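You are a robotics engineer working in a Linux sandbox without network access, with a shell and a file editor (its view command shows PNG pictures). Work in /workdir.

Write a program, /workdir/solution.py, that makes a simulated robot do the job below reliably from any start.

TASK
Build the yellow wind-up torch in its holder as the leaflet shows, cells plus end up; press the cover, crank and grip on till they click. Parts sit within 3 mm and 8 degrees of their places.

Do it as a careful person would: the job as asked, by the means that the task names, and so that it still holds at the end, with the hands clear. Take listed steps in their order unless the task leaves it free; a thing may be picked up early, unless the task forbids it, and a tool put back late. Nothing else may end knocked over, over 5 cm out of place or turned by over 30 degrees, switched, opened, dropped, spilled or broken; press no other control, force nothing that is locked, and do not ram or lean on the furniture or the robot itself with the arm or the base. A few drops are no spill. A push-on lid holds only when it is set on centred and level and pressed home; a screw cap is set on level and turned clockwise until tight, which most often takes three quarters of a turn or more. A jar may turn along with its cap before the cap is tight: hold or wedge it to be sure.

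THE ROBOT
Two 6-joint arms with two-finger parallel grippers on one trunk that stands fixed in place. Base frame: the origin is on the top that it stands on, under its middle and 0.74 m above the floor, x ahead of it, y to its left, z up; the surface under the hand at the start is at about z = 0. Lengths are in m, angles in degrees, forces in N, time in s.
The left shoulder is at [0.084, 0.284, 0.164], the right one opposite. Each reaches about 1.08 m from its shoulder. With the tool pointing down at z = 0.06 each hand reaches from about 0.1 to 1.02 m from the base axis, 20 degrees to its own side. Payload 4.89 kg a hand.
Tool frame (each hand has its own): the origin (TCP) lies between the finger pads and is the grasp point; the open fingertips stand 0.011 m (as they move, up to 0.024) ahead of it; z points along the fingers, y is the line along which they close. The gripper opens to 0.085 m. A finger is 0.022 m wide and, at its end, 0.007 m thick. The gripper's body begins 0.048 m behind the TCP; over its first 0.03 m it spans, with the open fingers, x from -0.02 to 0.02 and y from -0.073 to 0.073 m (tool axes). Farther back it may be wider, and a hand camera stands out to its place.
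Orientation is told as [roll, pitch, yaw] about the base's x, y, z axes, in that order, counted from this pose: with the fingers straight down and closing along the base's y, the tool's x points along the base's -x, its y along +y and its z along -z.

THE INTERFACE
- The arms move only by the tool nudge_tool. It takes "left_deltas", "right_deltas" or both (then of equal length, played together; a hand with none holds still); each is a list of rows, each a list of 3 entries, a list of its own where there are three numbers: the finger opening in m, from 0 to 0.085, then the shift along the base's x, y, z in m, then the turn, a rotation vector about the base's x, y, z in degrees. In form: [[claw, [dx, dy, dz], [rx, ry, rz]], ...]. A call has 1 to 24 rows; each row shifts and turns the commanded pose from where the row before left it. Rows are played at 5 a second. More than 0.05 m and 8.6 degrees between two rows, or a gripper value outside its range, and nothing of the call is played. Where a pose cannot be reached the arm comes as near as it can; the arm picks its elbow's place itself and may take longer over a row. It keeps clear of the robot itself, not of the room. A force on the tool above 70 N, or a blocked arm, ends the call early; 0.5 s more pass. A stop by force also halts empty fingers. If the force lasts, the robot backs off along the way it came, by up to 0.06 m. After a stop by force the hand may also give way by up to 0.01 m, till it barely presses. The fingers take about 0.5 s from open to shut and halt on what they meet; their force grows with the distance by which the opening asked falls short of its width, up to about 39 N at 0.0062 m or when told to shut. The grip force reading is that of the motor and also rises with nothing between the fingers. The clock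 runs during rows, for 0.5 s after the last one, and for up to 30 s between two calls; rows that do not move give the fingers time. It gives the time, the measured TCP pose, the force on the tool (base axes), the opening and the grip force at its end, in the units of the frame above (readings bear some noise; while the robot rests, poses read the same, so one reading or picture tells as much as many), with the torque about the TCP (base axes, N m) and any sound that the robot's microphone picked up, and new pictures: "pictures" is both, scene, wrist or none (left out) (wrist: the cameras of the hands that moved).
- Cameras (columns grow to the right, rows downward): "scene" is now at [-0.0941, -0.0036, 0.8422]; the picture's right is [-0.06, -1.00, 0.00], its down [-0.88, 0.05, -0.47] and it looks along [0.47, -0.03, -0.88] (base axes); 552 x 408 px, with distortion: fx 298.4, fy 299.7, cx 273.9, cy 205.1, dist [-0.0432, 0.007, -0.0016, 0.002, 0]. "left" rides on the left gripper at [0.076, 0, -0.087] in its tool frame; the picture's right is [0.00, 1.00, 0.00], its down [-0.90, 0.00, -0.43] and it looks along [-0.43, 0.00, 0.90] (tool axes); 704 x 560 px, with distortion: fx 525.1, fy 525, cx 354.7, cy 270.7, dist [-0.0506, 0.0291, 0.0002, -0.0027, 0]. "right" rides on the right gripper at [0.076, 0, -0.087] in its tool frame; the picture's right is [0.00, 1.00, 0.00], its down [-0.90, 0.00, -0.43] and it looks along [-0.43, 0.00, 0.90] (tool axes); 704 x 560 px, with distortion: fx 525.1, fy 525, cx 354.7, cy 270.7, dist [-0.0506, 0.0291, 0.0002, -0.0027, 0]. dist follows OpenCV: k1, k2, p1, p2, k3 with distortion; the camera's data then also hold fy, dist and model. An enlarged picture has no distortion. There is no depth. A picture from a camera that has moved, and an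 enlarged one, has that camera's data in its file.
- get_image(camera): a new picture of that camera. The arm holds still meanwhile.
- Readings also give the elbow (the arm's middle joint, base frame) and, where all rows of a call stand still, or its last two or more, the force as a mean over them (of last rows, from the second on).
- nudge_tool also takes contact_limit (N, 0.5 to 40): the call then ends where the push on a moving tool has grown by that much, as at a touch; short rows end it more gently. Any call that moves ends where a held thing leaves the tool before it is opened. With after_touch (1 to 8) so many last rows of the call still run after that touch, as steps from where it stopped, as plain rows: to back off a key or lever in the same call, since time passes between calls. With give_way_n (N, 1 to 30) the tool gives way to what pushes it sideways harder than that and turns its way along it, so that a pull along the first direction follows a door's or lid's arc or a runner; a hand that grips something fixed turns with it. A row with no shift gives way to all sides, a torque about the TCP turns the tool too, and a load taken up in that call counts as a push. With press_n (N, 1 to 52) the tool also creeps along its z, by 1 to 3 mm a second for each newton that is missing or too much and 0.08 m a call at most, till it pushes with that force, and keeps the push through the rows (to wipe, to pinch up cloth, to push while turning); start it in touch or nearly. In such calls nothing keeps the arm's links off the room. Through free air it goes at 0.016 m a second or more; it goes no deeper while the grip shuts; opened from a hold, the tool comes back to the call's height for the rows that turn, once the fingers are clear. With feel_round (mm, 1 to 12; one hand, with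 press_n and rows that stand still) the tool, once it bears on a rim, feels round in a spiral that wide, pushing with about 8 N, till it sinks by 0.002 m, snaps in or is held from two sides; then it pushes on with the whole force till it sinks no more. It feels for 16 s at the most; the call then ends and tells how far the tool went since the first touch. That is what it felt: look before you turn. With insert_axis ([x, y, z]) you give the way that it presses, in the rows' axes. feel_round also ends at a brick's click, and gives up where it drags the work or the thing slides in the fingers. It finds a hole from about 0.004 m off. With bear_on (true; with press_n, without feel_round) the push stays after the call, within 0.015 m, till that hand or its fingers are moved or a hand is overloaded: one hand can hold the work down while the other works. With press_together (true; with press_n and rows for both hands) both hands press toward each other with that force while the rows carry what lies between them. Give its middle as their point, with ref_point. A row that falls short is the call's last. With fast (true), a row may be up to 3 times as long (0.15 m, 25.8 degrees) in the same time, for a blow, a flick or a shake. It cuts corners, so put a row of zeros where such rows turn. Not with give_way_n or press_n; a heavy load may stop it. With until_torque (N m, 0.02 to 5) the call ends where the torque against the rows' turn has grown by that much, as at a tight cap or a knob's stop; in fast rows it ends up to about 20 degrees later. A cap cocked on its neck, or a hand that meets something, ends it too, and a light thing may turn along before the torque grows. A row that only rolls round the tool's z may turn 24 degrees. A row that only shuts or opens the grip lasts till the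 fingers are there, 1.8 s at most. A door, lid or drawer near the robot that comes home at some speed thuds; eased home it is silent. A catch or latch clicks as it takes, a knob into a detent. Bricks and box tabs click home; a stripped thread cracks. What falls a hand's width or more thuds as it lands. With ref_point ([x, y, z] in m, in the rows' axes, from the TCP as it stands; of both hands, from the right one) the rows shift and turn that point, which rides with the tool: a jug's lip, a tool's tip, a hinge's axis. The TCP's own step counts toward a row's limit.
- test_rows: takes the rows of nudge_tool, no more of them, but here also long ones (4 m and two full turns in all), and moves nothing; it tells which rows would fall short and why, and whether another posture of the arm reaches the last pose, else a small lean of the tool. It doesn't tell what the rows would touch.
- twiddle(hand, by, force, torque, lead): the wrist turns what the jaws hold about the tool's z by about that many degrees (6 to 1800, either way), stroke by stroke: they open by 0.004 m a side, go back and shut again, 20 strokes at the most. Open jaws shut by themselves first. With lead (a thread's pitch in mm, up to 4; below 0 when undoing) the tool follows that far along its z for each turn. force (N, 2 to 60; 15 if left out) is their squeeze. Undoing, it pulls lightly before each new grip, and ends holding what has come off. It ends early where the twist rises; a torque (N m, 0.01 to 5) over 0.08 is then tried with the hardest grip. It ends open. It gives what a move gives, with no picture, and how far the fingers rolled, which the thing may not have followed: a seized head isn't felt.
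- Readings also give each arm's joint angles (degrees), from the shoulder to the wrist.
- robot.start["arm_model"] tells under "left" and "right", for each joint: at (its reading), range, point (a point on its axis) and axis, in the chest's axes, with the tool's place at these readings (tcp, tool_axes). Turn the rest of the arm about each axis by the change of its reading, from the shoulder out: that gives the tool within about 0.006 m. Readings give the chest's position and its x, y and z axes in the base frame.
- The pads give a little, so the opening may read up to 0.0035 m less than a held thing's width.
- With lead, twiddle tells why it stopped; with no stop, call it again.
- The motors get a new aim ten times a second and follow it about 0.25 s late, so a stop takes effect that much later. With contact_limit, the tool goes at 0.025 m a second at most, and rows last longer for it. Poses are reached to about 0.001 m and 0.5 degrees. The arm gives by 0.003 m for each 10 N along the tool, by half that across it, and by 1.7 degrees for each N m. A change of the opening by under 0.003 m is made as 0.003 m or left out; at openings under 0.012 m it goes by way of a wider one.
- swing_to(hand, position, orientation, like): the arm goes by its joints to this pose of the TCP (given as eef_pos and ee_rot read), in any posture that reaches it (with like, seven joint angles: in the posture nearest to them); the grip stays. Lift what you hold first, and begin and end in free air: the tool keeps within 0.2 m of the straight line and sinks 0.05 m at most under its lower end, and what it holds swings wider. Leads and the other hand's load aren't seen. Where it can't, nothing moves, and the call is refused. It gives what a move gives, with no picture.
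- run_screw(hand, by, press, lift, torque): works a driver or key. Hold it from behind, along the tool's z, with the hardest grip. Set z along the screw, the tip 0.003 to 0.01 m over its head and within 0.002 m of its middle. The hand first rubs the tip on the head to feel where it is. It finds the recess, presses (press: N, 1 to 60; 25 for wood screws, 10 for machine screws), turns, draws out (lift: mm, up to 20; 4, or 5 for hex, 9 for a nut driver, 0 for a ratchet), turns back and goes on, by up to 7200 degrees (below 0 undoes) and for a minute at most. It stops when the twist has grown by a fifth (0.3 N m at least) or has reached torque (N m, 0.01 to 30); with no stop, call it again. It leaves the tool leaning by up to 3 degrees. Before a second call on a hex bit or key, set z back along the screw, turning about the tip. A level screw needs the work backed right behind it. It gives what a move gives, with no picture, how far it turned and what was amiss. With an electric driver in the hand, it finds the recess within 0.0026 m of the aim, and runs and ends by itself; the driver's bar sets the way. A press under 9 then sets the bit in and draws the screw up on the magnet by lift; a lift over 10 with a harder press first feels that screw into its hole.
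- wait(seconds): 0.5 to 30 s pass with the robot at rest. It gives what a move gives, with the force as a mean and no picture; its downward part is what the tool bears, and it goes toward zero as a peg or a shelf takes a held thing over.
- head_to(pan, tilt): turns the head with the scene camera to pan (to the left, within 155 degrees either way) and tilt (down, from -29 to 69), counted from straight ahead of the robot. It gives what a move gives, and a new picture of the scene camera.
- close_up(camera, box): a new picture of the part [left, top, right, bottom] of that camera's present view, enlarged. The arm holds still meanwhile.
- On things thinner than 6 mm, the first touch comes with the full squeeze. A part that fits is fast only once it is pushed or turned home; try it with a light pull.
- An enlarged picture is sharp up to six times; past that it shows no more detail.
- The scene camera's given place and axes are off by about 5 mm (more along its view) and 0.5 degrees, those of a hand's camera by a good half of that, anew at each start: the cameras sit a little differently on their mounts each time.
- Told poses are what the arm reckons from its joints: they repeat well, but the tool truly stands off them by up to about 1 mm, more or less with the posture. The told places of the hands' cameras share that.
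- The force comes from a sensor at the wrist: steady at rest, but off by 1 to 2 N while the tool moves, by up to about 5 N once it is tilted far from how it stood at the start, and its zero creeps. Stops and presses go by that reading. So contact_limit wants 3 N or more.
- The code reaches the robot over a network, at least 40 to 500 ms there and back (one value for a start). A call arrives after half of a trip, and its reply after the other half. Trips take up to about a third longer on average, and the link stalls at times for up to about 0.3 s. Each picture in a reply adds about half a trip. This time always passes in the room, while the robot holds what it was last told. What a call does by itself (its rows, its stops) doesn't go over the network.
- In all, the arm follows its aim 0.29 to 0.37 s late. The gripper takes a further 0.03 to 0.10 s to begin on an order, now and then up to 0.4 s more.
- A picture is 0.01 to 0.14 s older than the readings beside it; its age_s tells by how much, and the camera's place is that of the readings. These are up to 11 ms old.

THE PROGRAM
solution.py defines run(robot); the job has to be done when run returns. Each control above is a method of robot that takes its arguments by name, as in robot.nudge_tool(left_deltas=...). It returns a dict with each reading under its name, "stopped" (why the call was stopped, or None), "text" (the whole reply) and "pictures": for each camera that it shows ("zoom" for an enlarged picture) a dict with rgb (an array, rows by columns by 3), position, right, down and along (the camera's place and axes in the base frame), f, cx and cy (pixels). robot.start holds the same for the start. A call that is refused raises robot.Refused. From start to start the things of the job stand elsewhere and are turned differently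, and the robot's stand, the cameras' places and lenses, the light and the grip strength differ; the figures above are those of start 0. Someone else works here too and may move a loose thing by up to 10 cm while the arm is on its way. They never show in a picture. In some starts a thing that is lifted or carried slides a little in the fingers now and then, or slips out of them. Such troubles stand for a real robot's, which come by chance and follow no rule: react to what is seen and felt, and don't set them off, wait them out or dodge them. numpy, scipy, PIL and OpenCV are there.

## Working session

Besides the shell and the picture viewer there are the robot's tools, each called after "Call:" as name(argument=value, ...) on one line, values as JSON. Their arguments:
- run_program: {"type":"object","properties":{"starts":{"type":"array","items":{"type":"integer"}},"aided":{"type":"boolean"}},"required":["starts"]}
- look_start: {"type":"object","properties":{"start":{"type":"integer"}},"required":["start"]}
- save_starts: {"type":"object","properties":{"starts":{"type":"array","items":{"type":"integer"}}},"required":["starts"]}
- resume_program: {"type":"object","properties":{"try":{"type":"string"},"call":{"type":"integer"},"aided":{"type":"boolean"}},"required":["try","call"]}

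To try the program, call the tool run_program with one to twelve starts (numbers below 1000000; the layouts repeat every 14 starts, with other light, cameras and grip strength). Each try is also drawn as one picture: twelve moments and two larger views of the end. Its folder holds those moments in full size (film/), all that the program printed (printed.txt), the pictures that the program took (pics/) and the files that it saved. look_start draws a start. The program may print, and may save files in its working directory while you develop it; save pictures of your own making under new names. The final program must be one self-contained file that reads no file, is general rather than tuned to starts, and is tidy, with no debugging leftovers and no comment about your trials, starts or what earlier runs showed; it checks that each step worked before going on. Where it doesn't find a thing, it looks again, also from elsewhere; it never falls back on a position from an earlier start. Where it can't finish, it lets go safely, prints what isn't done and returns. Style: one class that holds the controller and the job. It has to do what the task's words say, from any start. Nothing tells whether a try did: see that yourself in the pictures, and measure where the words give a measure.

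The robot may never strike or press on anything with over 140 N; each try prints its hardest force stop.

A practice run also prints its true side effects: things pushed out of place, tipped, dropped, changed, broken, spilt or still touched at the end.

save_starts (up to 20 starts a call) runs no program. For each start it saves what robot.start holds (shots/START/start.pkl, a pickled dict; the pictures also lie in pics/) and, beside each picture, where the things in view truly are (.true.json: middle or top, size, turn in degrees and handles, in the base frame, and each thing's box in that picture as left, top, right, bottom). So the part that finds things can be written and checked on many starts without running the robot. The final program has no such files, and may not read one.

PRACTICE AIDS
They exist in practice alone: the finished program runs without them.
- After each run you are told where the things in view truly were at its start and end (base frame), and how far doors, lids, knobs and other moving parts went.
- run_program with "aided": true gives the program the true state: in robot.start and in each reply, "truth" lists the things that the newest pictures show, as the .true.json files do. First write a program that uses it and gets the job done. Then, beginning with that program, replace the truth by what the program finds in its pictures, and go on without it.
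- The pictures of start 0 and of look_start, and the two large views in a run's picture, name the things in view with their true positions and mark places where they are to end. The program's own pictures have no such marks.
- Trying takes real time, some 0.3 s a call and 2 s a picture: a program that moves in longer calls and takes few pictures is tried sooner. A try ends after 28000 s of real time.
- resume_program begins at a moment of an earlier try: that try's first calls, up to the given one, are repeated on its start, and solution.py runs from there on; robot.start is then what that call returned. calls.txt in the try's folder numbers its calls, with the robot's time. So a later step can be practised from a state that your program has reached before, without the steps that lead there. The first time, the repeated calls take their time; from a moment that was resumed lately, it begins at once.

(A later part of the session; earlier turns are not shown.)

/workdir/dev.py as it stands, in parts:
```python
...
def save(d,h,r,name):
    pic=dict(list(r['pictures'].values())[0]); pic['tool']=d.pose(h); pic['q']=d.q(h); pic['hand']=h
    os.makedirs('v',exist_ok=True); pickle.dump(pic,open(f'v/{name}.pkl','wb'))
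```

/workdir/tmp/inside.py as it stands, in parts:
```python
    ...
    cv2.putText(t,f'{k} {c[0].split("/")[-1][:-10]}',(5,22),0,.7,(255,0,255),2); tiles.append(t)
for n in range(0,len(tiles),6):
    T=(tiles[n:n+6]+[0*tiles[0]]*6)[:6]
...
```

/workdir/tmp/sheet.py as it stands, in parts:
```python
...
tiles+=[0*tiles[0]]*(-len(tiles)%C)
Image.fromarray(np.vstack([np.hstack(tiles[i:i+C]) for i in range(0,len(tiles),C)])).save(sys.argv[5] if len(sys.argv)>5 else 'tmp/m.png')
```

Call:
run_program(starts=[227,229,230,232,233,234,238,242,245,251], aided=false)

```text
start 227: the program ran to its end; ended at 844 s after 608 calls; force stops 0; side effects: none; picture: runs/040_start227/film.png
truly, at the start (base frame, m): bottom case middle [0.26, 0.19, 0.016], turned -92.0 degrees; dynamo middle [0.122, 0.164, 0.01], turned -79.0 degrees; white gear middle [0.184, 0.193, 0.006], turned -60.0 degrees; blue gear middle [0.024, 0.161, 0.006], turned -100.0 degrees; switch board middle [0.007, -0.143, 0.018], turned -76.0 degrees; triple reflector middle [0.061, -0.088, 0.013], turned -119.0 degrees; flat lens middle [0.017, -0.182, 0.018], turned -76.0 degrees; top cover middle [0.255, -0.257, 0.014], turned -116.0 degrees; crank arm middle [-0.014, -0.247, 0.008], turned -24.0 degrees; leaflet middle [0.477, -0.001, 0.133], turned -80.0 degrees; gear carton middle [0.53, 0.44, 0.065], turned -87.0 degrees; adapter middle [0.253, 0.566, 0.011], turned 4.0 degrees
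truly, at the end (base frame, m): bottom case middle [0.165, -0.013, 0.024], turned -90.0 degrees; push button middle [0.166, -0.053, 0.042], turned 15.0 degrees; triple reflector middle [0.165, -0.067, 0.024], turned -90.0 degrees; top cover middle [0.165, -0.013, 0.033], turned -90.0 degrees; crank arm middle [0.17, -0.024, 0.054], turned -90.0 degrees; crank grip middle [0.169, -0.041, 0.061], turned -157.0 degrees
truly, parts that move: sample box inner wall turns from 90 (shut) to 0 (open) degrees: 0 at the start, 0 to 0 on the way, 0 at the end; sample box wall top turns from 90 (shut) to 0 (open) degrees: -0 at the start, -0 to -0 on the way, -0 at the end; sample box front wall turns from 90 (shut) to 0 (open) degrees: -0 at the start, -0 to -0 on the way, -0 at the end; sample box right front ear turns from 90 (shut) to 0 (open) degrees: -0 at the start, -0 to -0 on the way, -0 at the end
The torch is built.

start 229: the program ran to its end; ended at 1000 s after 707 calls; force stops 0; side effects: none; picture: runs/040_start229/film.png
truly, at the start (base frame, m): bottom case middle [0.26, 0.199, 0.016], turned -99.0 degrees; short cell middle [0.305, 0.064, 0.009], turned -64.0 degrees; short cell middle [0.161, 0.246, 0.009], turned -29.0 degrees; short cell middle [0.152, 0.145, 0.009], turned 40.0 degrees; dynamo middle [0.024, 0.078, 0.01], turned -107.0 degrees; white gear middle [0.072, 0.139, 0.006], turned -65.0 degrees; blue gear middle [0.172, 0.203, 0.006], turned -95.0 degrees; red gear middle [0.015, 0.242, 0.013], turned -58.0 degrees; switch board middle [0.03, -0.084, 0.018], turned -98.0 degrees; triple reflector middle [0.037, -0.191, 0.013], turned -77.0 degrees; flat lens middle [0.025, -0.124, 0.018], turned -98.0 degrees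; top cover middle [0.283, -0.169, 0.014], turned -91.0 degrees; crank arm middle [0.17, -0.206, 0.008], turned -22.0 degrees; crank grip middle [0.158, -0.302, 0.008], turned -82.0 degrees; leaflet middle [0.443, -0.054, 0.133], turned -87.0 degrees; gear carton middle [0.53, 0.44, 0.065], turned -87.0 degrees
truly, at the end (base frame, m): bottom case middle [0.165, -0.013, 0.024], turned -90.0 degrees; push button middle [0.165, -0.052, 0.042], turned -68.0 degrees; triple reflector middle [0.164, -0.067, 0.024], turned -90.0 degrees; top cover middle [0.165, -0.013, 0.033], turned -90.0 degrees; crank arm middle [0.169, -0.024, 0.054], turned -89.0 degrees; crank grip middle [0.169, -0.041, 0.061], turned -72.0 degrees
truly, parts that move: sample box inner wall turns from 90 (shut) to 0 (open) degrees: 0 at the start, 0 to 0 on the way, 0 at the end
The case slipped out of the fingers.
The button slipped out of the fingers.
The cover is not where it was seen.
The torch is built.

start 230: the program ran to its end; ended at 867 s after 607 calls; force stops 0; side effects: none; picture: runs/040_start230/film.png
truly, at the start (base frame, m): bottom case middle [0.273, 0.268, 0.016], turned -99.0 degrees; short cell middle [0.261, 0.027, 0.009], turned -92.0 degrees; short cell middle [0.175, 0.144, 0.009], turned -36.0 degrees; dynamo middle [0.254, 0.139, 0.01], turned -56.0 degrees; white gear middle [0.023, 0.111, 0.006], turned -52.0 degrees; blue gear middle [0.098, 0.135, 0.006], turned -101.0 degrees; switch board middle [-0.013, -0.147, 0.018], turned -91.0 degrees; triple reflector middle [0.193, -0.217, 0.013], turned -104.0 degrees; flat lens middle [-0.014, -0.187, 0.018], turned -91.0 degrees; top cover middle [0.276, -0.2, 0.014], turned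 -94.0 degrees; leaflet middle [0.464, -0.052, 0.133], turned -98.0 degrees; gear carton middle [0.53, 0.44, 0.065], turned -87.0 degrees; dynamo carton middle [0.54, -0.41, 0.05], turned -94.0 degrees
truly, at the end (base frame, m): bottom case middle [0.165, -0.013, 0.024], turned -90.0 degrees; push button middle [0.166, -0.053, 0.042], turned -5.0 degrees; triple reflector middle [0.165, -0.067, 0.024], turned -90.0 degrees; top cover middle [0.165, -0.013, 0.033], turned -90.0 degrees; crank arm middle [0.17, -0.024, 0.054], turned -90.0 degrees; crank grip middle [0.17, -0.041, 0.061], turned -75.0 degrees
truly, parts that move: sample box inner wall turns from 90 (shut) to 0 (open) degrees: 0 at the start, 0 to 0 on the way, 0 at the end; sample box wall top turns from 90 (shut) to 0 (open) degrees: -0 at the start, -0 to -0 on the way, -0 at the end; sample box front wall turns from 90 (shut) to 0 (open) degrees: -0 at the start, -0 to -0 on the way, -0 at the end
The torch is built.

start 232: the program ran to its end; ended at 883 s after 574 calls; force stops 0; side effects: none; picture: runs/040_start232/film.png
truly, at the start (base frame, m): bottom case middle [0.293, 0.26, 0.016], turned -123.0 degrees; dynamo middle [0.233, 0.145, 0.01], turned -102.0 degrees; white gear middle [-0.004, 0.203, 0.006], turned -101.0 degrees; blue gear middle [0.116, 0.146, 0.006], turned -59.0 degrees; switch board middle [0.007, -0.094, 0.018], turned -109.0 degrees; triple reflector middle [0.261, -0.089, 0.013], turned -82.0 degrees; flat lens middle [-0.006, -0.132, 0.018], turned -109.0 degrees; top cover middle [0.302, -0.205, 0.014], turned -70.0 degrees; leaflet middle [0.483, -0.071, 0.133], turned -91.0 degrees; gear carton middle [0.53, 0.44, 0.065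], turned -87.0 degrees; dynamo carton middle [0.54, -0.41, 0.05], turned -94.0 degrees
truly, at the end (base frame, m): bottom case middle [0.165, -0.013, 0.024], turned -90.0 degrees; push button middle [0.165, -0.053, 0.042], turned -99.0 degrees; triple reflector middle [0.165, -0.067, 0.024], turned -90.0 degrees; top cover middle [0.165, -0.013, 0.033], turned -90.0 degrees; crank arm middle [0.17, -0.024, 0.054], turned -88.0 degrees; crank grip middle [0.17, -0.041, 0.061], turned -113.0 degrees
truly, parts that move: sample box inner wall turns from 90 (shut) to 0 (open) degrees: 0 at the start, 0 to 0 on the way, 0 at the end; sample box wall top turns from 90 (shut) to 0 (open) degrees: -0 at the start, -0 to -0 on the way, -0 at the end; sample box right front ear turns from 90 (shut) to 0 (open) degrees: -0 at the start, -0 to -0 on the way, -0 at the end; sample box front wall turns from 90 (shut) to 0 (open) degrees: -0 at the start, -0 to -0 on the way, -0 at the end
The torch is built.

start 233: the program ran to its end; ended at 955 s after 660 calls; force stops 0; side effects: none; picture: runs/040_start233/film.png
truly, at the start (base frame, m): bottom case middle [0.299, 0.208, 0.016], turned -93.0 degrees; dynamo middle [0.241, 0.1, 0.01], turned -50.0 degrees; white gear middle [0.226, 0.221, 0.006], turned -95.0 degrees; blue gear middle [0.049, 0.077, 0.006], turned -69.0 degrees; red gear middle [0.02, 0.245, 0.013], turned -92.0 degrees; switch board middle [0.013, -0.11, 0.018], turned -88.0 degrees; triple reflector middle [0.174, -0.167, 0.013], turned -91.0 degrees; flat lens middle [0.014, -0.15, 0.018], turned -88.0 degrees; top cover middle [0.24, -0.285, 0.014], turned -85.0 degrees; crank arm middle [0.103, -0.192, 0.008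], turned 7.0 degrees; gear carton middle [0.53, 0.44, 0.065], turned -87.0 degrees; leaflet middle [0.474, 0.011, 0.133], turned -97.0 degrees; dynamo carton middle [0.54, -0.41, 0.05], turned -94.0 degrees
truly, at the end (base frame, m): bottom case middle [0.165, -0.013, 0.024], turned -90.0 degrees; push button middle [0.166, -0.053, 0.042], turned 30.0 degrees; triple reflector middle [0.166, -0.066, 0.024], turned -90.0 degrees; top cover middle [0.165, -0.013, 0.033], turned -90.0 degrees; crank arm middle [0.17, -0.024, 0.054], turned -89.0 degrees; crank grip middle [0.17, -0.041, 0.061], turned -119.0 degrees
truly, parts that move: sample box inner wall turns from 90 (shut) to 0 (open) degrees: 0 at the start, 0 to 0 on the way, 0 at the end; sample box wall top turns from 90 (shut) to 0 (open) degrees: -0 at the start, -0 to -0 on the way, -0 at the end
The cell 1 is not where it was seen.
The torch is built.

start 234: the program ran to its end; ended at 972 s after 622 calls; force stops 0; side effects: none; picture: runs/040_start234/film.png
truly, at the start (base frame, m): bottom case middle [0.308, 0.109, 0.016], turned -55.0 degrees; short cell middle [0.19, 0.142, 0.009], turned -53.0 degrees; short cell middle [0.176, 0.206, 0.009], turned -54.0 degrees; short cell middle [0.096, 0.164, 0.009], turned 3.0 degrees; dynamo middle [0.047, 0.086, 0.01], turned -73.0 degrees; white gear middle [0.151, 0.258, 0.006], turned -89.0 degrees; blue gear middle [0.143, 0.155, 0.006], turned -74.0 degrees; red gear middle [-0.015, 0.16, 0.013], turned -74.0 degrees; switch board middle [0.044, -0.175, 0.018], turned -122.0 degrees; triple reflector middle [0.152, -0.26, 0.013], turned -94.0 degrees; flat lens middle [0.023, -0.209, 0.018], turned -122.0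 degrees; top cover middle [0.291, -0.179, 0.014], turned -89.0 degrees; crank arm middle [-0.002, -0.268, 0.008], turned -17.0 degrees; leaflet middle [0.509, 0.019, 0.133], turned -92.0 degrees; gear carton middle [0.53, 0.44, 0.065], turned -87.0 degrees; dynamo carton middle [0.54, -0.41, 0.05], turned -94.0 degrees
truly, at the end (base frame, m): bottom case middle [0.165, -0.013, 0.024], turned -90.0 degrees; push button middle [0.166, -0.053, 0.042], turned 0.0 degrees; triple reflector middle [0.165, -0.067, 0.024], turned -90.0 degrees; top cover middle [0.165, -0.013, 0.033], turned -90.0 degrees; crank arm middle [0.17, -0.025, 0.054], turned -89.0 degrees; crank grip middle [0.17, -0.041, 0.061], turned -101.0 degrees
truly, parts that move: sample box inner wall turns from 90 (shut) to 0 (open) degrees: 0 at the start, 0 to 0 on the way, 0 at the end; sample box wall top turns from 90 (shut) to 0 (open) degrees: -0 at the start, -0 to -0 on the way, -0 at the end
The white gear slipped out of the fingers.
The torch is built.

start 238: the program ran to its end; ended at 889 s after 620 calls; force stops 0; side effects: none; picture: runs/040_start238/film.png
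truly, at the start (base frame, m): bottom case middle [0.267, 0.268, 0.016], turned -87.0 degrees; dynamo middle [0.151, 0.136, 0.01], turned -91.0 degrees; white gear middle [0.198, 0.127, 0.006], turned -83.0 degrees; blue gear middle [0.053, 0.172, 0.006], turned -63.0 degrees; switch board middle [0.004, -0.151, 0.018], turned -74.0 degrees; triple reflector middle [0.197, -0.217, 0.013], turned -111.0 degrees; flat lens middle [0.015, -0.189, 0.018], turned -74.0 degrees; top cover middle [0.267, -0.309, 0.014], turned -87.0 degrees; gear carton middle [0.53, 0.44, 0.065], turned -87.0 degrees; leaflet middle [0.427, 0.084, 0.133], turned -88.0 degrees; dynamo carton middle [0.54, -0.41, 0.05], turned -94.0 degrees
truly, at the end (base frame, m): bottom case middle [0.165, -0.013, 0.024], turned -90.0 degrees; push button middle [0.166, -0.052, 0.042], turned -104.0 degrees; triple reflector middle [0.166, -0.067, 0.024], turned -90.0 degrees; top cover middle [0.165, -0.013, 0.033], turned -90.0 degrees; crank arm middle [0.169, -0.024, 0.054], turned -90.0 degrees; crank grip middle [0.169, -0.04, 0.061], turned -117.0 degrees
truly, parts that move: sample box inner wall turns from 90 (shut) to 0 (open) degrees: 0 at the start, 0 to 0 on the way, 0 at the end; sample box wall top turns from 90 (shut) to 0 (open) degrees: -0 at the start, -0 to -0 on the way, -0 at the end; sample box right front ear turns from 90 (shut) to 0 (open) degrees: -0 at the start, -0 to -0 on the way, -0 at the end; sample box front wall turns from 90 (shut) to 0 (open) degrees: -0 at the start, -0 to -0 on the way, -0 at the end
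The torch is built.

start 242: the program ran to its end; ended at 1081 s after 611 calls; force stops 0; side effects: none; picture: runs/040_start242/film.png
truly, at the start (base frame, m): bottom case middle [0.031, -0.145, 0.016], turned 110.0 degrees; dynamo middle [0.265, -0.029, 0.01], turned 98.0 degrees; white gear middle [0.187, -0.256, 0.006], turned 68.0 degrees; blue gear middle [0.312, -0.001, 0.006], turned 83.0 degrees; red gear middle [0.314, -0.246, 0.013], turned 76.0 degrees; switch board middle [0.306, 0.137, 0.018], turned 104.0 degrees; triple reflector middle [0.233, 0.241, 0.013], turned 71.0 degrees; flat lens middle [0.296, 0.176, 0.018], turned 104.0 degrees; top cover middle [0.043, 0.186, 0.014], turned 84.0 degrees; crank arm middle [0.3, 0.234, 0.008], turned 135.0 degrees; slotted rest middle [0.301, 0.157, 0.005], turned 104.0 degrees
truly, at the end (base frame, m): bottom case middle [0.135, 0.013, 0.024], turned 90.0 degrees; push button middle [0.135, 0.053, 0.042], turned 66.0 degrees; triple reflector middle [0.135, 0.067, 0.024], turned 90.0 degrees; top cover middle [0.135, 0.013, 0.033], turned 90.0 degrees; crank arm middle [0.132, 0.024, 0.054], turned 88.0 degrees; crank grip middle [0.132, 0.041, 0.061], turned 89.0 degrees
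truly, parts that move: sample box inner wall turns from 90 (shut) to 0 (open) degrees: 0 at the start, 0 to 0 on the way, 0 at the end; sample box wall top turns from 90 (shut) to 0 (open) degrees: -0 at the start, -0 to -0 on the way, -0 at the end
The torch is built.

start 245: the program ran to its end; ended at 867 s after 593 calls; force stops 0; side effects: none; picture: runs/040_start245/film.png
truly, at the start (base frame, m): bottom case middle [0.028, -0.251, 0.016], turned 78.0 degrees; dynamo middle [0.24, -0.035, 0.01], turned 78.0 degrees; white gear middle [0.169, -0.23, 0.006], turned 120.0 degrees; blue gear middle [0.301, -0.083, 0.006], turned 120.0 degrees; red gear middle [0.258, -0.264, 0.013], turned 109.0 degrees; switch board middle [0.254, 0.055, 0.018], turned 55.0 degrees; triple reflector middle [0.186, 0.199, 0.013], turned 90.0 degrees; flat lens middle [0.277, 0.088, 0.018], turned 55.0 degrees; top cover middle [0.034, 0.147, 0.014], turned 70.0 degrees; crank arm middle [0.137, 0.25, 0.008], turned 172.0 degrees; slotted rest middle [0.266, 0.071, 0.005], turned 55.0 degrees; torch middle [0.265, -0.565, 0.011], turned 173.0 degrees; sample box left front ear middle [0.276, -0.706, 0.002], turned to -0.0 degrees (shut 90.0, open 0.0)
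truly, at the end (base frame, m): bottom case middle [0.135, 0.013, 0.024], turned 90.0 degrees; push button middle [0.135, 0.052, 0.042], turned 97.0 degrees; triple reflector middle [0.136, 0.067, 0.024], turned 90.0 degrees; top cover middle [0.135, 0.013, 0.033], turned 90.0 degrees; crank arm middle [0.131, 0.025, 0.054], turned 89.0 degrees; crank grip middle [0.132, 0.041, 0.061], turned 88.0 degrees
truly, parts that move: sample box left front ear turns from 90 (shut) to 0 (open) degrees: -0 at the start, -0 to -0 on the way, -0 at the end; sample box inner wall turns from 90 (shut) to 0 (open) degrees: 0 at the start, 0 to 0 on the way, 0 at the end; sample box wall top turns from 90 (shut) to 0 (open) degrees: -0 at the start, -0 to -0 on the way, -0 at the end
The torch is built.

start 251: the program ran to its end; ended at 1045 s after 714 calls; force stops 0; side effects: none; picture: runs/040_start251/film.png
truly, at the start (base frame, m): bottom case middle [0.323, 0.246, 0.016], turned -92.0 degrees; short cell middle [0.082, 0.079, 0.009], turned -100.0 degrees; short cell middle [0.185, 0.213, 0.009], turned -15.0 degrees; dynamo middle [0.12, 0.167, 0.01], turned -93.0 degrees; white gear middle [0.246, 0.213, 0.006], turned -82.0 degrees; blue gear middle [0.073, 0.125, 0.006], turned -96.0 degrees; red gear middle [-0.003, 0.218, 0.013], turned -115.0 degrees; switch board middle [-0.003, -0.08, 0.018], turned -92.0 degrees; triple reflector middle [0.052, -0.169, 0.013], turned -86.0 degrees; flat lens middle [-0.005, -0.12, 0.018], turned -92.0 degrees; top cover middle [0.296, -0.249, 0.014], turned -131.0 degrees; crank arm middle [0.08, -0.229, 0.008], turned -40.0 degrees; crank grip middle [0.135, -0.311, 0.008], turned -65.0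 degrees; leaflet middle [0.491, -0.045, 0.133], turned -93.0 degrees; gear carton middle [0.53, 0.44, 0.065], turned -87.0 degrees; dynamo carton middle [0.54, -0.41, 0.05], turned -94.0 degrees
truly, at the end (base frame, m): bottom case middle [0.165, -0.013, 0.024], turned -90.0 degrees; push button middle [0.166, -0.053, 0.042], turned 5.0 degrees; triple reflector middle [0.165, -0.067, 0.024], turned -90.0 degrees; top cover middle [0.165, -0.013, 0.033], turned -90.0 degrees; crank arm middle [0.17, -0.024, 0.054], turned -90.0 degrees; crank grip middle [0.17, -0.041, 0.061], turned -35.0 degrees
The case is not where it was seen.
The torch is built.
```

```bash
cd /workdir && cmp solution.py runs/040_start251/solution.py && echo same && python - <<'E'
import re
s=open('tmp/inside.py').read()
s=s[:s.index('for n in range(0,len(tiles),6)')]+'''
T=[cv2.resize(t[:496,110:510],(320,397),interpolation=cv2.INTER_AREA) for t in tiles]
for t,d in zip(T,sorted(glob.glob(f'runs/{sys.argv[1]}_*'))): cv2.putText(t,d[-3:],(5,22),0,.7,(255,0,255),2)
Image.fromarray(np.vstack([np.hstack(T[:5]),np.hstack(T[5:])])).save(f'tmp/in{sys.argv[1]}.png')
'''
open('tmp/inside2.py','w').write(s)
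E
python tmp/inside2.py 040 && python tmp/inside2.py 038 && echo done
```

```text
same
done
```

View /workdir/tmp/in040.png

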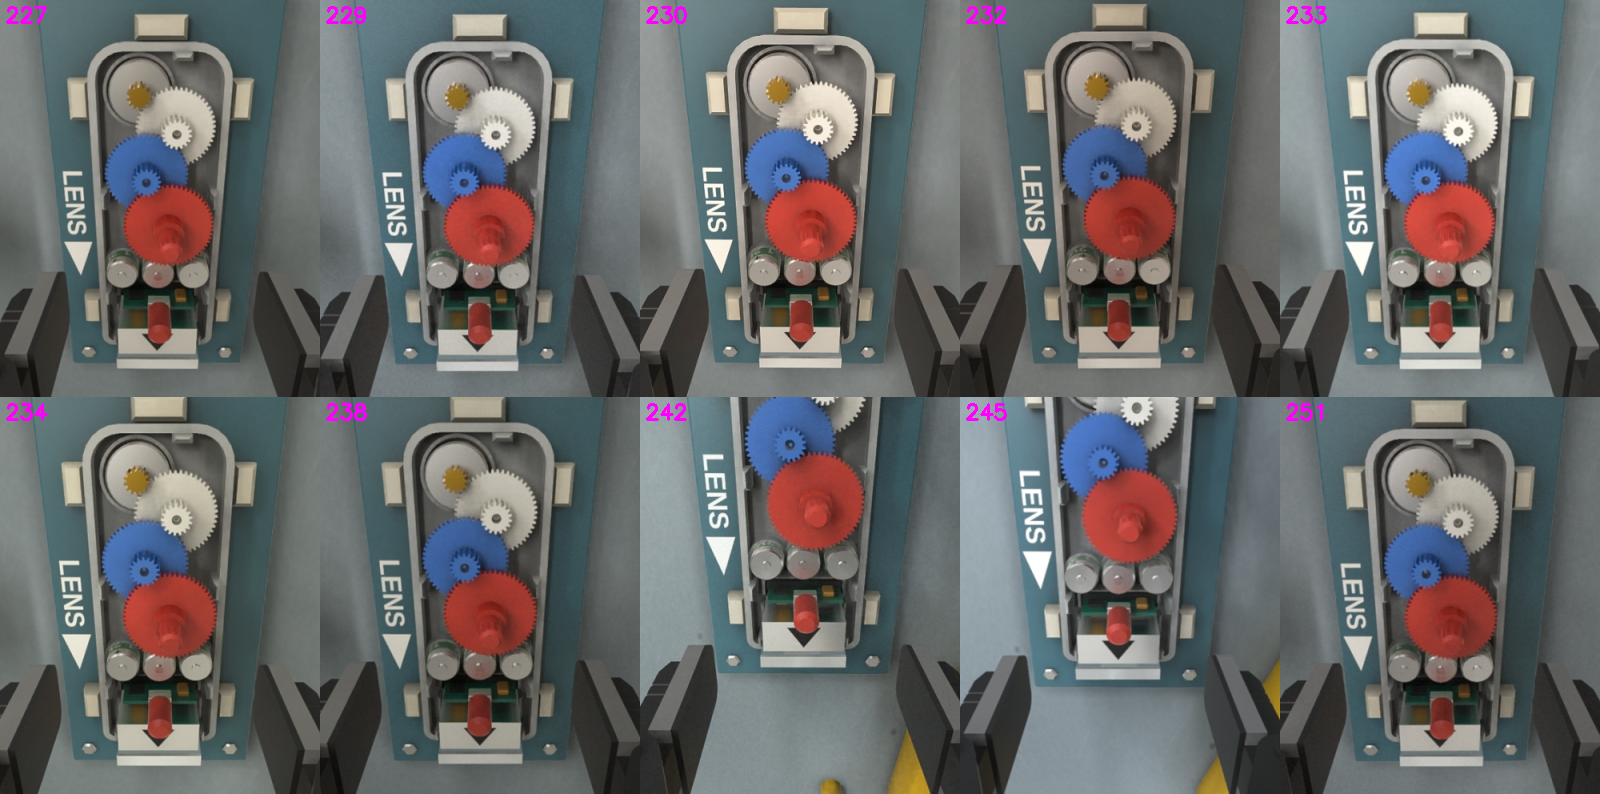

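View /workdir/tmp/in038.png

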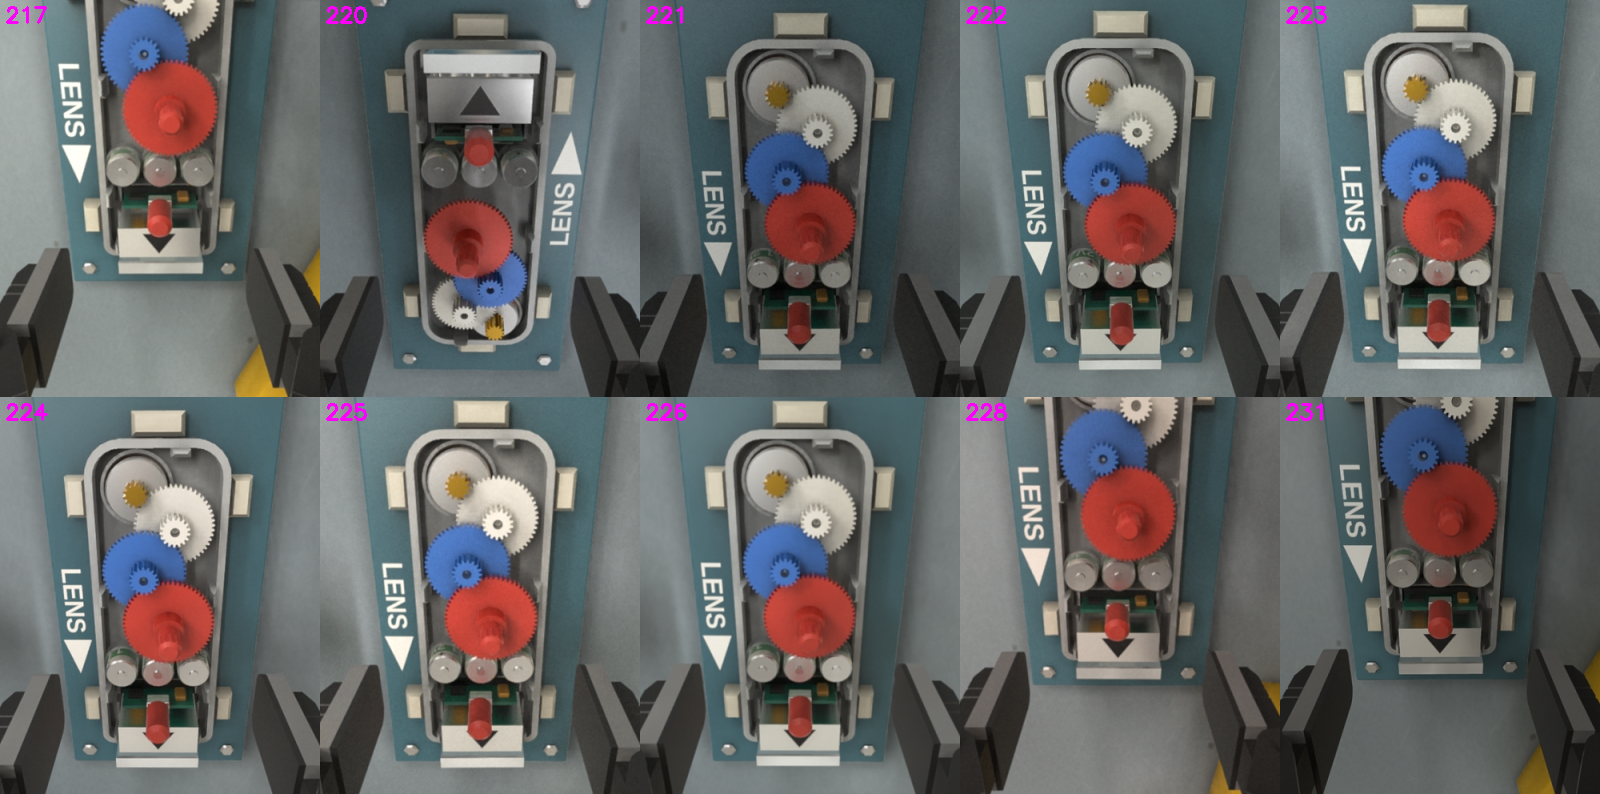

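```bash
cd /workdir && python - <<'E'
import glob,numpy as np,cv2
from PIL import Image
T=[]
for d in ('038_start217','038_start228','038_start231','040_start242','040_start245'):
    F=sorted(glob.glob(f'runs/{d}/pics/*_zoom.png'),key=lambda f:int(f.split('/')[-1].split('_')[0]))
    I=[np.array(Image.open(f).convert('RGB')) for f in F]
    blue=[(lambda h:((h[...,0]>100)&(h[...,0]<120)&(h[...,1]>130)).mean())(cv2.cvtColor(i,cv2.COLOR_RGB2HSV)) for i in I]
    k=next(i for i in range(25,len(I)) if blue[i]>.04)
    im=I[k-2]; s=320/max(im.shape[:2]); im=cv2.resize(im,None,fx=s,fy=s,interpolation=cv2.INTER_AREA)[:320,:320]
    t=np.zeros((320,320,3),np.uint8); t[:im.shape[0],:im.shape[1]]=im; cv2.putText(t,d[-3:],(5,22),0,.7,(255,0,255),2); T.append(t)
Image.fromarray(np.hstack(T)).save('tmp/m.png')
E
cat runs/038_*/printed.txt runs/040_*/printed.txt | sed 's/The .* \(slipped\|is not where\).*/\1/' | sort | uniq -c; grep -l slipped runs/038_*/printed.txt runs/040_*/printed.txt | wc -l
```

```text
     20 The torch is built.
      7 is not where
      7 slipped
5
```

View /workdir/tmp/m.png

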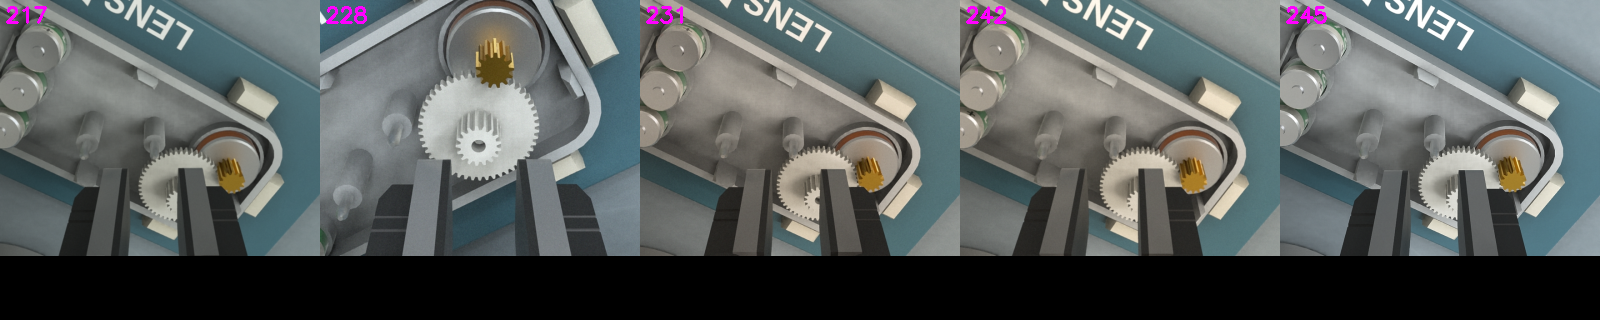

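```bash
cd /workdir && cmp solution.py tmp/solution_038.py && echo "identical to tested file" && python -m py_compile solution.py && echo compiles && wc -l solution.py && grep -nE "^class |^def |^import |^from " solution.py && echo "--- file access / aids / trial remarks:" && (grep -nE "open\(|np\.load|pickle|imread|imwrite|\.save\(|truth|aided|TODO|debug" solution.py || echo none)
```

```text
identical to tested file
compiles
2288 solution.py
6:import itertools
7:from types import SimpleNamespace
9:import cv2
10:import numpy as np
11:from scipy import ndimage
12:from scipy.optimize import least_squares
13:from scipy.spatial import ConvexHull, cKDTree
14:from scipy.spatial.transform import Rotation
22:def frame(position=(0, 0, 0), yaw=0.0, pitch=0.0, roll=0.0):
29:def moved(pose, shift):
35:def apply(pose, points):
39:def inverse(pose):
43:def yaw_of(pose):
47:def tilt_of(pose):
51:def wrapped(angle, period=360.0):
55:def unit(vectors):
59:def difference(pose, goal):
85:def on_grid(values, grid):
90:def tip_depth(opening):
95:def arm_links(hand, joints):
124:def state_from_joints(hand, joints):
129:def joints_from_states(hand, states):
147:def state_from_pose(hand, pose, flipped):
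163:def hand_spheres(opening):
179:def fingertips(narrowest, widest):
184:def way_up(pose, flat=False):
193:def capsule_spheres(capsules, count=7):
199:def slab(pose, size, rounding=0.0, margin=0.0):
204:def rod(start, end, radius, margin=0.0):
211:def capsule(start, end, radius):
215:def slab_distances(slabs, points):
234:def body_zones(hand):
246:def zone_gaps(hand, centres, radii):
258:def bay_round(holder):
267:def circle(radius, count=36):
272:def rectangle(length, width):
276:def torch_outline(inset=0.0):
285:def loft(levels, at=(0, 0)):
299:def prism(outline, low, high, at=(0, 0)):
303:def lathe(profile, at=(0, 0), count=36):
307:def block(levels, at=(0, 0)):
313:def joined(*shapes):
318:def placed(shape, pose):
324:def hole(radius, at=(0, 0, 0), pitch=180):
329:def cogs(teeth, low, high, smooth=False):
338:def without_edges(shape):
342:def cloud_of(shape, spacing=2 * MM):
360:def finger_distances(points, narrowest, widest):
369:def pads_shape(opening):
375:def finger_triangles(opening):
403:def holder_shape():
411:def case_shape():
432:def gear_shape(teeth, smooth=False):
437:def red_gear_shape(teeth, smooth=False):
441:def dynamo_shape(teeth, smooth=False):
446:def rest_shape():
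451:def board_shape():
456:def reflector_shape():
462:def cover_shape():
474:def crank_shape():
480:def cell_shape(afar=False):
487:def kind(shape, tints, period=0, host="case", seat=(0, 0, 0), entry=0, holds=(), press=None, clicks=False,
504:def toothed(shape, teeth, tints, **traits):
568:def make_view(rgb, camera, focal, centre):
577:def reduced(view, factor):
584:def project(view, points):
589:def back_project(view, pixel, height):
594:def pixel_size(view, point):
598:def in_picture(view, pixels):
602:def sample(image, pixels):
607:def unhidden(eye, points, triangles):
626:def edge_marks(view, shape, pose, count=500):
649:def edge_strength(slopes, normals):
656:def edge_offsets(view, marks, pose, reach):
675:def twisted(pose, twist):
682:def twist_gain(found, pose):
686:def support(views, shape, pose):
698:def refine(views, shape, pose, spread, reaches=(6, 4, 3, 2, 2)):
718:def map_cells(pixels, normals):
724:def edge_maps(view, margin=0):
735:def candidates(view, shape, poses, reach, peaks=1):
758:def summits(values, width):
764:def search(view, shape, poses, reach):
768:def distinct(entry, fits, count, gap):
777:def coarsened(view, pose, size):
783:def turned(pose, yaws):
787:def corners_of(entry, margin=0.0):
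792:def turns_of(entry, limit, spacing=1.5 * MM):
800:def is_close(view, pose):
804:def settle(view, entry, pose, spread):
816:def match(view, entry, pose, reach, turn, spread=LEVEL):
826:def fit_mount(mount, pads, sightings):
845:def camera_of(picture):
851:def enlarge(robot, name, lens, camera, points):
864:def overhead(views, low, high, size=0.7 * MM):
882:def tints_of(view):
889:def silhouette(view, triangles, margin=0.0):
897:def hide(view, triangles, margin):
903:def likeness(tints, entry):
907:def guesses(view, entry, count=6):
922:def match_either_way(view, entry, pose, reach, turn, spread=LEVEL):
931:def recognise(view, entry, poses, spread=LEVEL):
947:def find_loose(view, names, earlier):
966:def find_holder(view):
977:def find_leaflet(wide, holder):
986:def middle_of(entry):
990:def size_of(entry):
994:def lattice(*axes):
998:def open_table(view, triangles):
1008:def familiar(view, known):
1017:def strangeness(view, entry, known, loose, old_edges):
1029:def likely_places(views, entry, low, high, known, loose, old_edges=False):
1054:def attitudes(entry):
1064:def rough_fits(views, entry, poses, grain, known, others, span=14):
1092:def can_lie(entry, pose, others, triangles):
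1100:def evidence(views, shape, pose, play):
1116:def make_out(views, entry, place, known):
1147:def tidied(entry, pose):
1165:def resting_pitches(outline):
1174:def settings(entry, in_hand, width):
1189:def pinch_at(points):
1206:def pinches(entry, pose, others, random, count):
1237:def free_shifts(entry, pose, others, random):
1250:def touch_risks(gaps):
1254:def extent(entry, pose):
1259:def grounded(entry, attitude):
1265:class TorchBuilder:
2287:def run(robot):
--- file access / aids / trial remarks:
none
```

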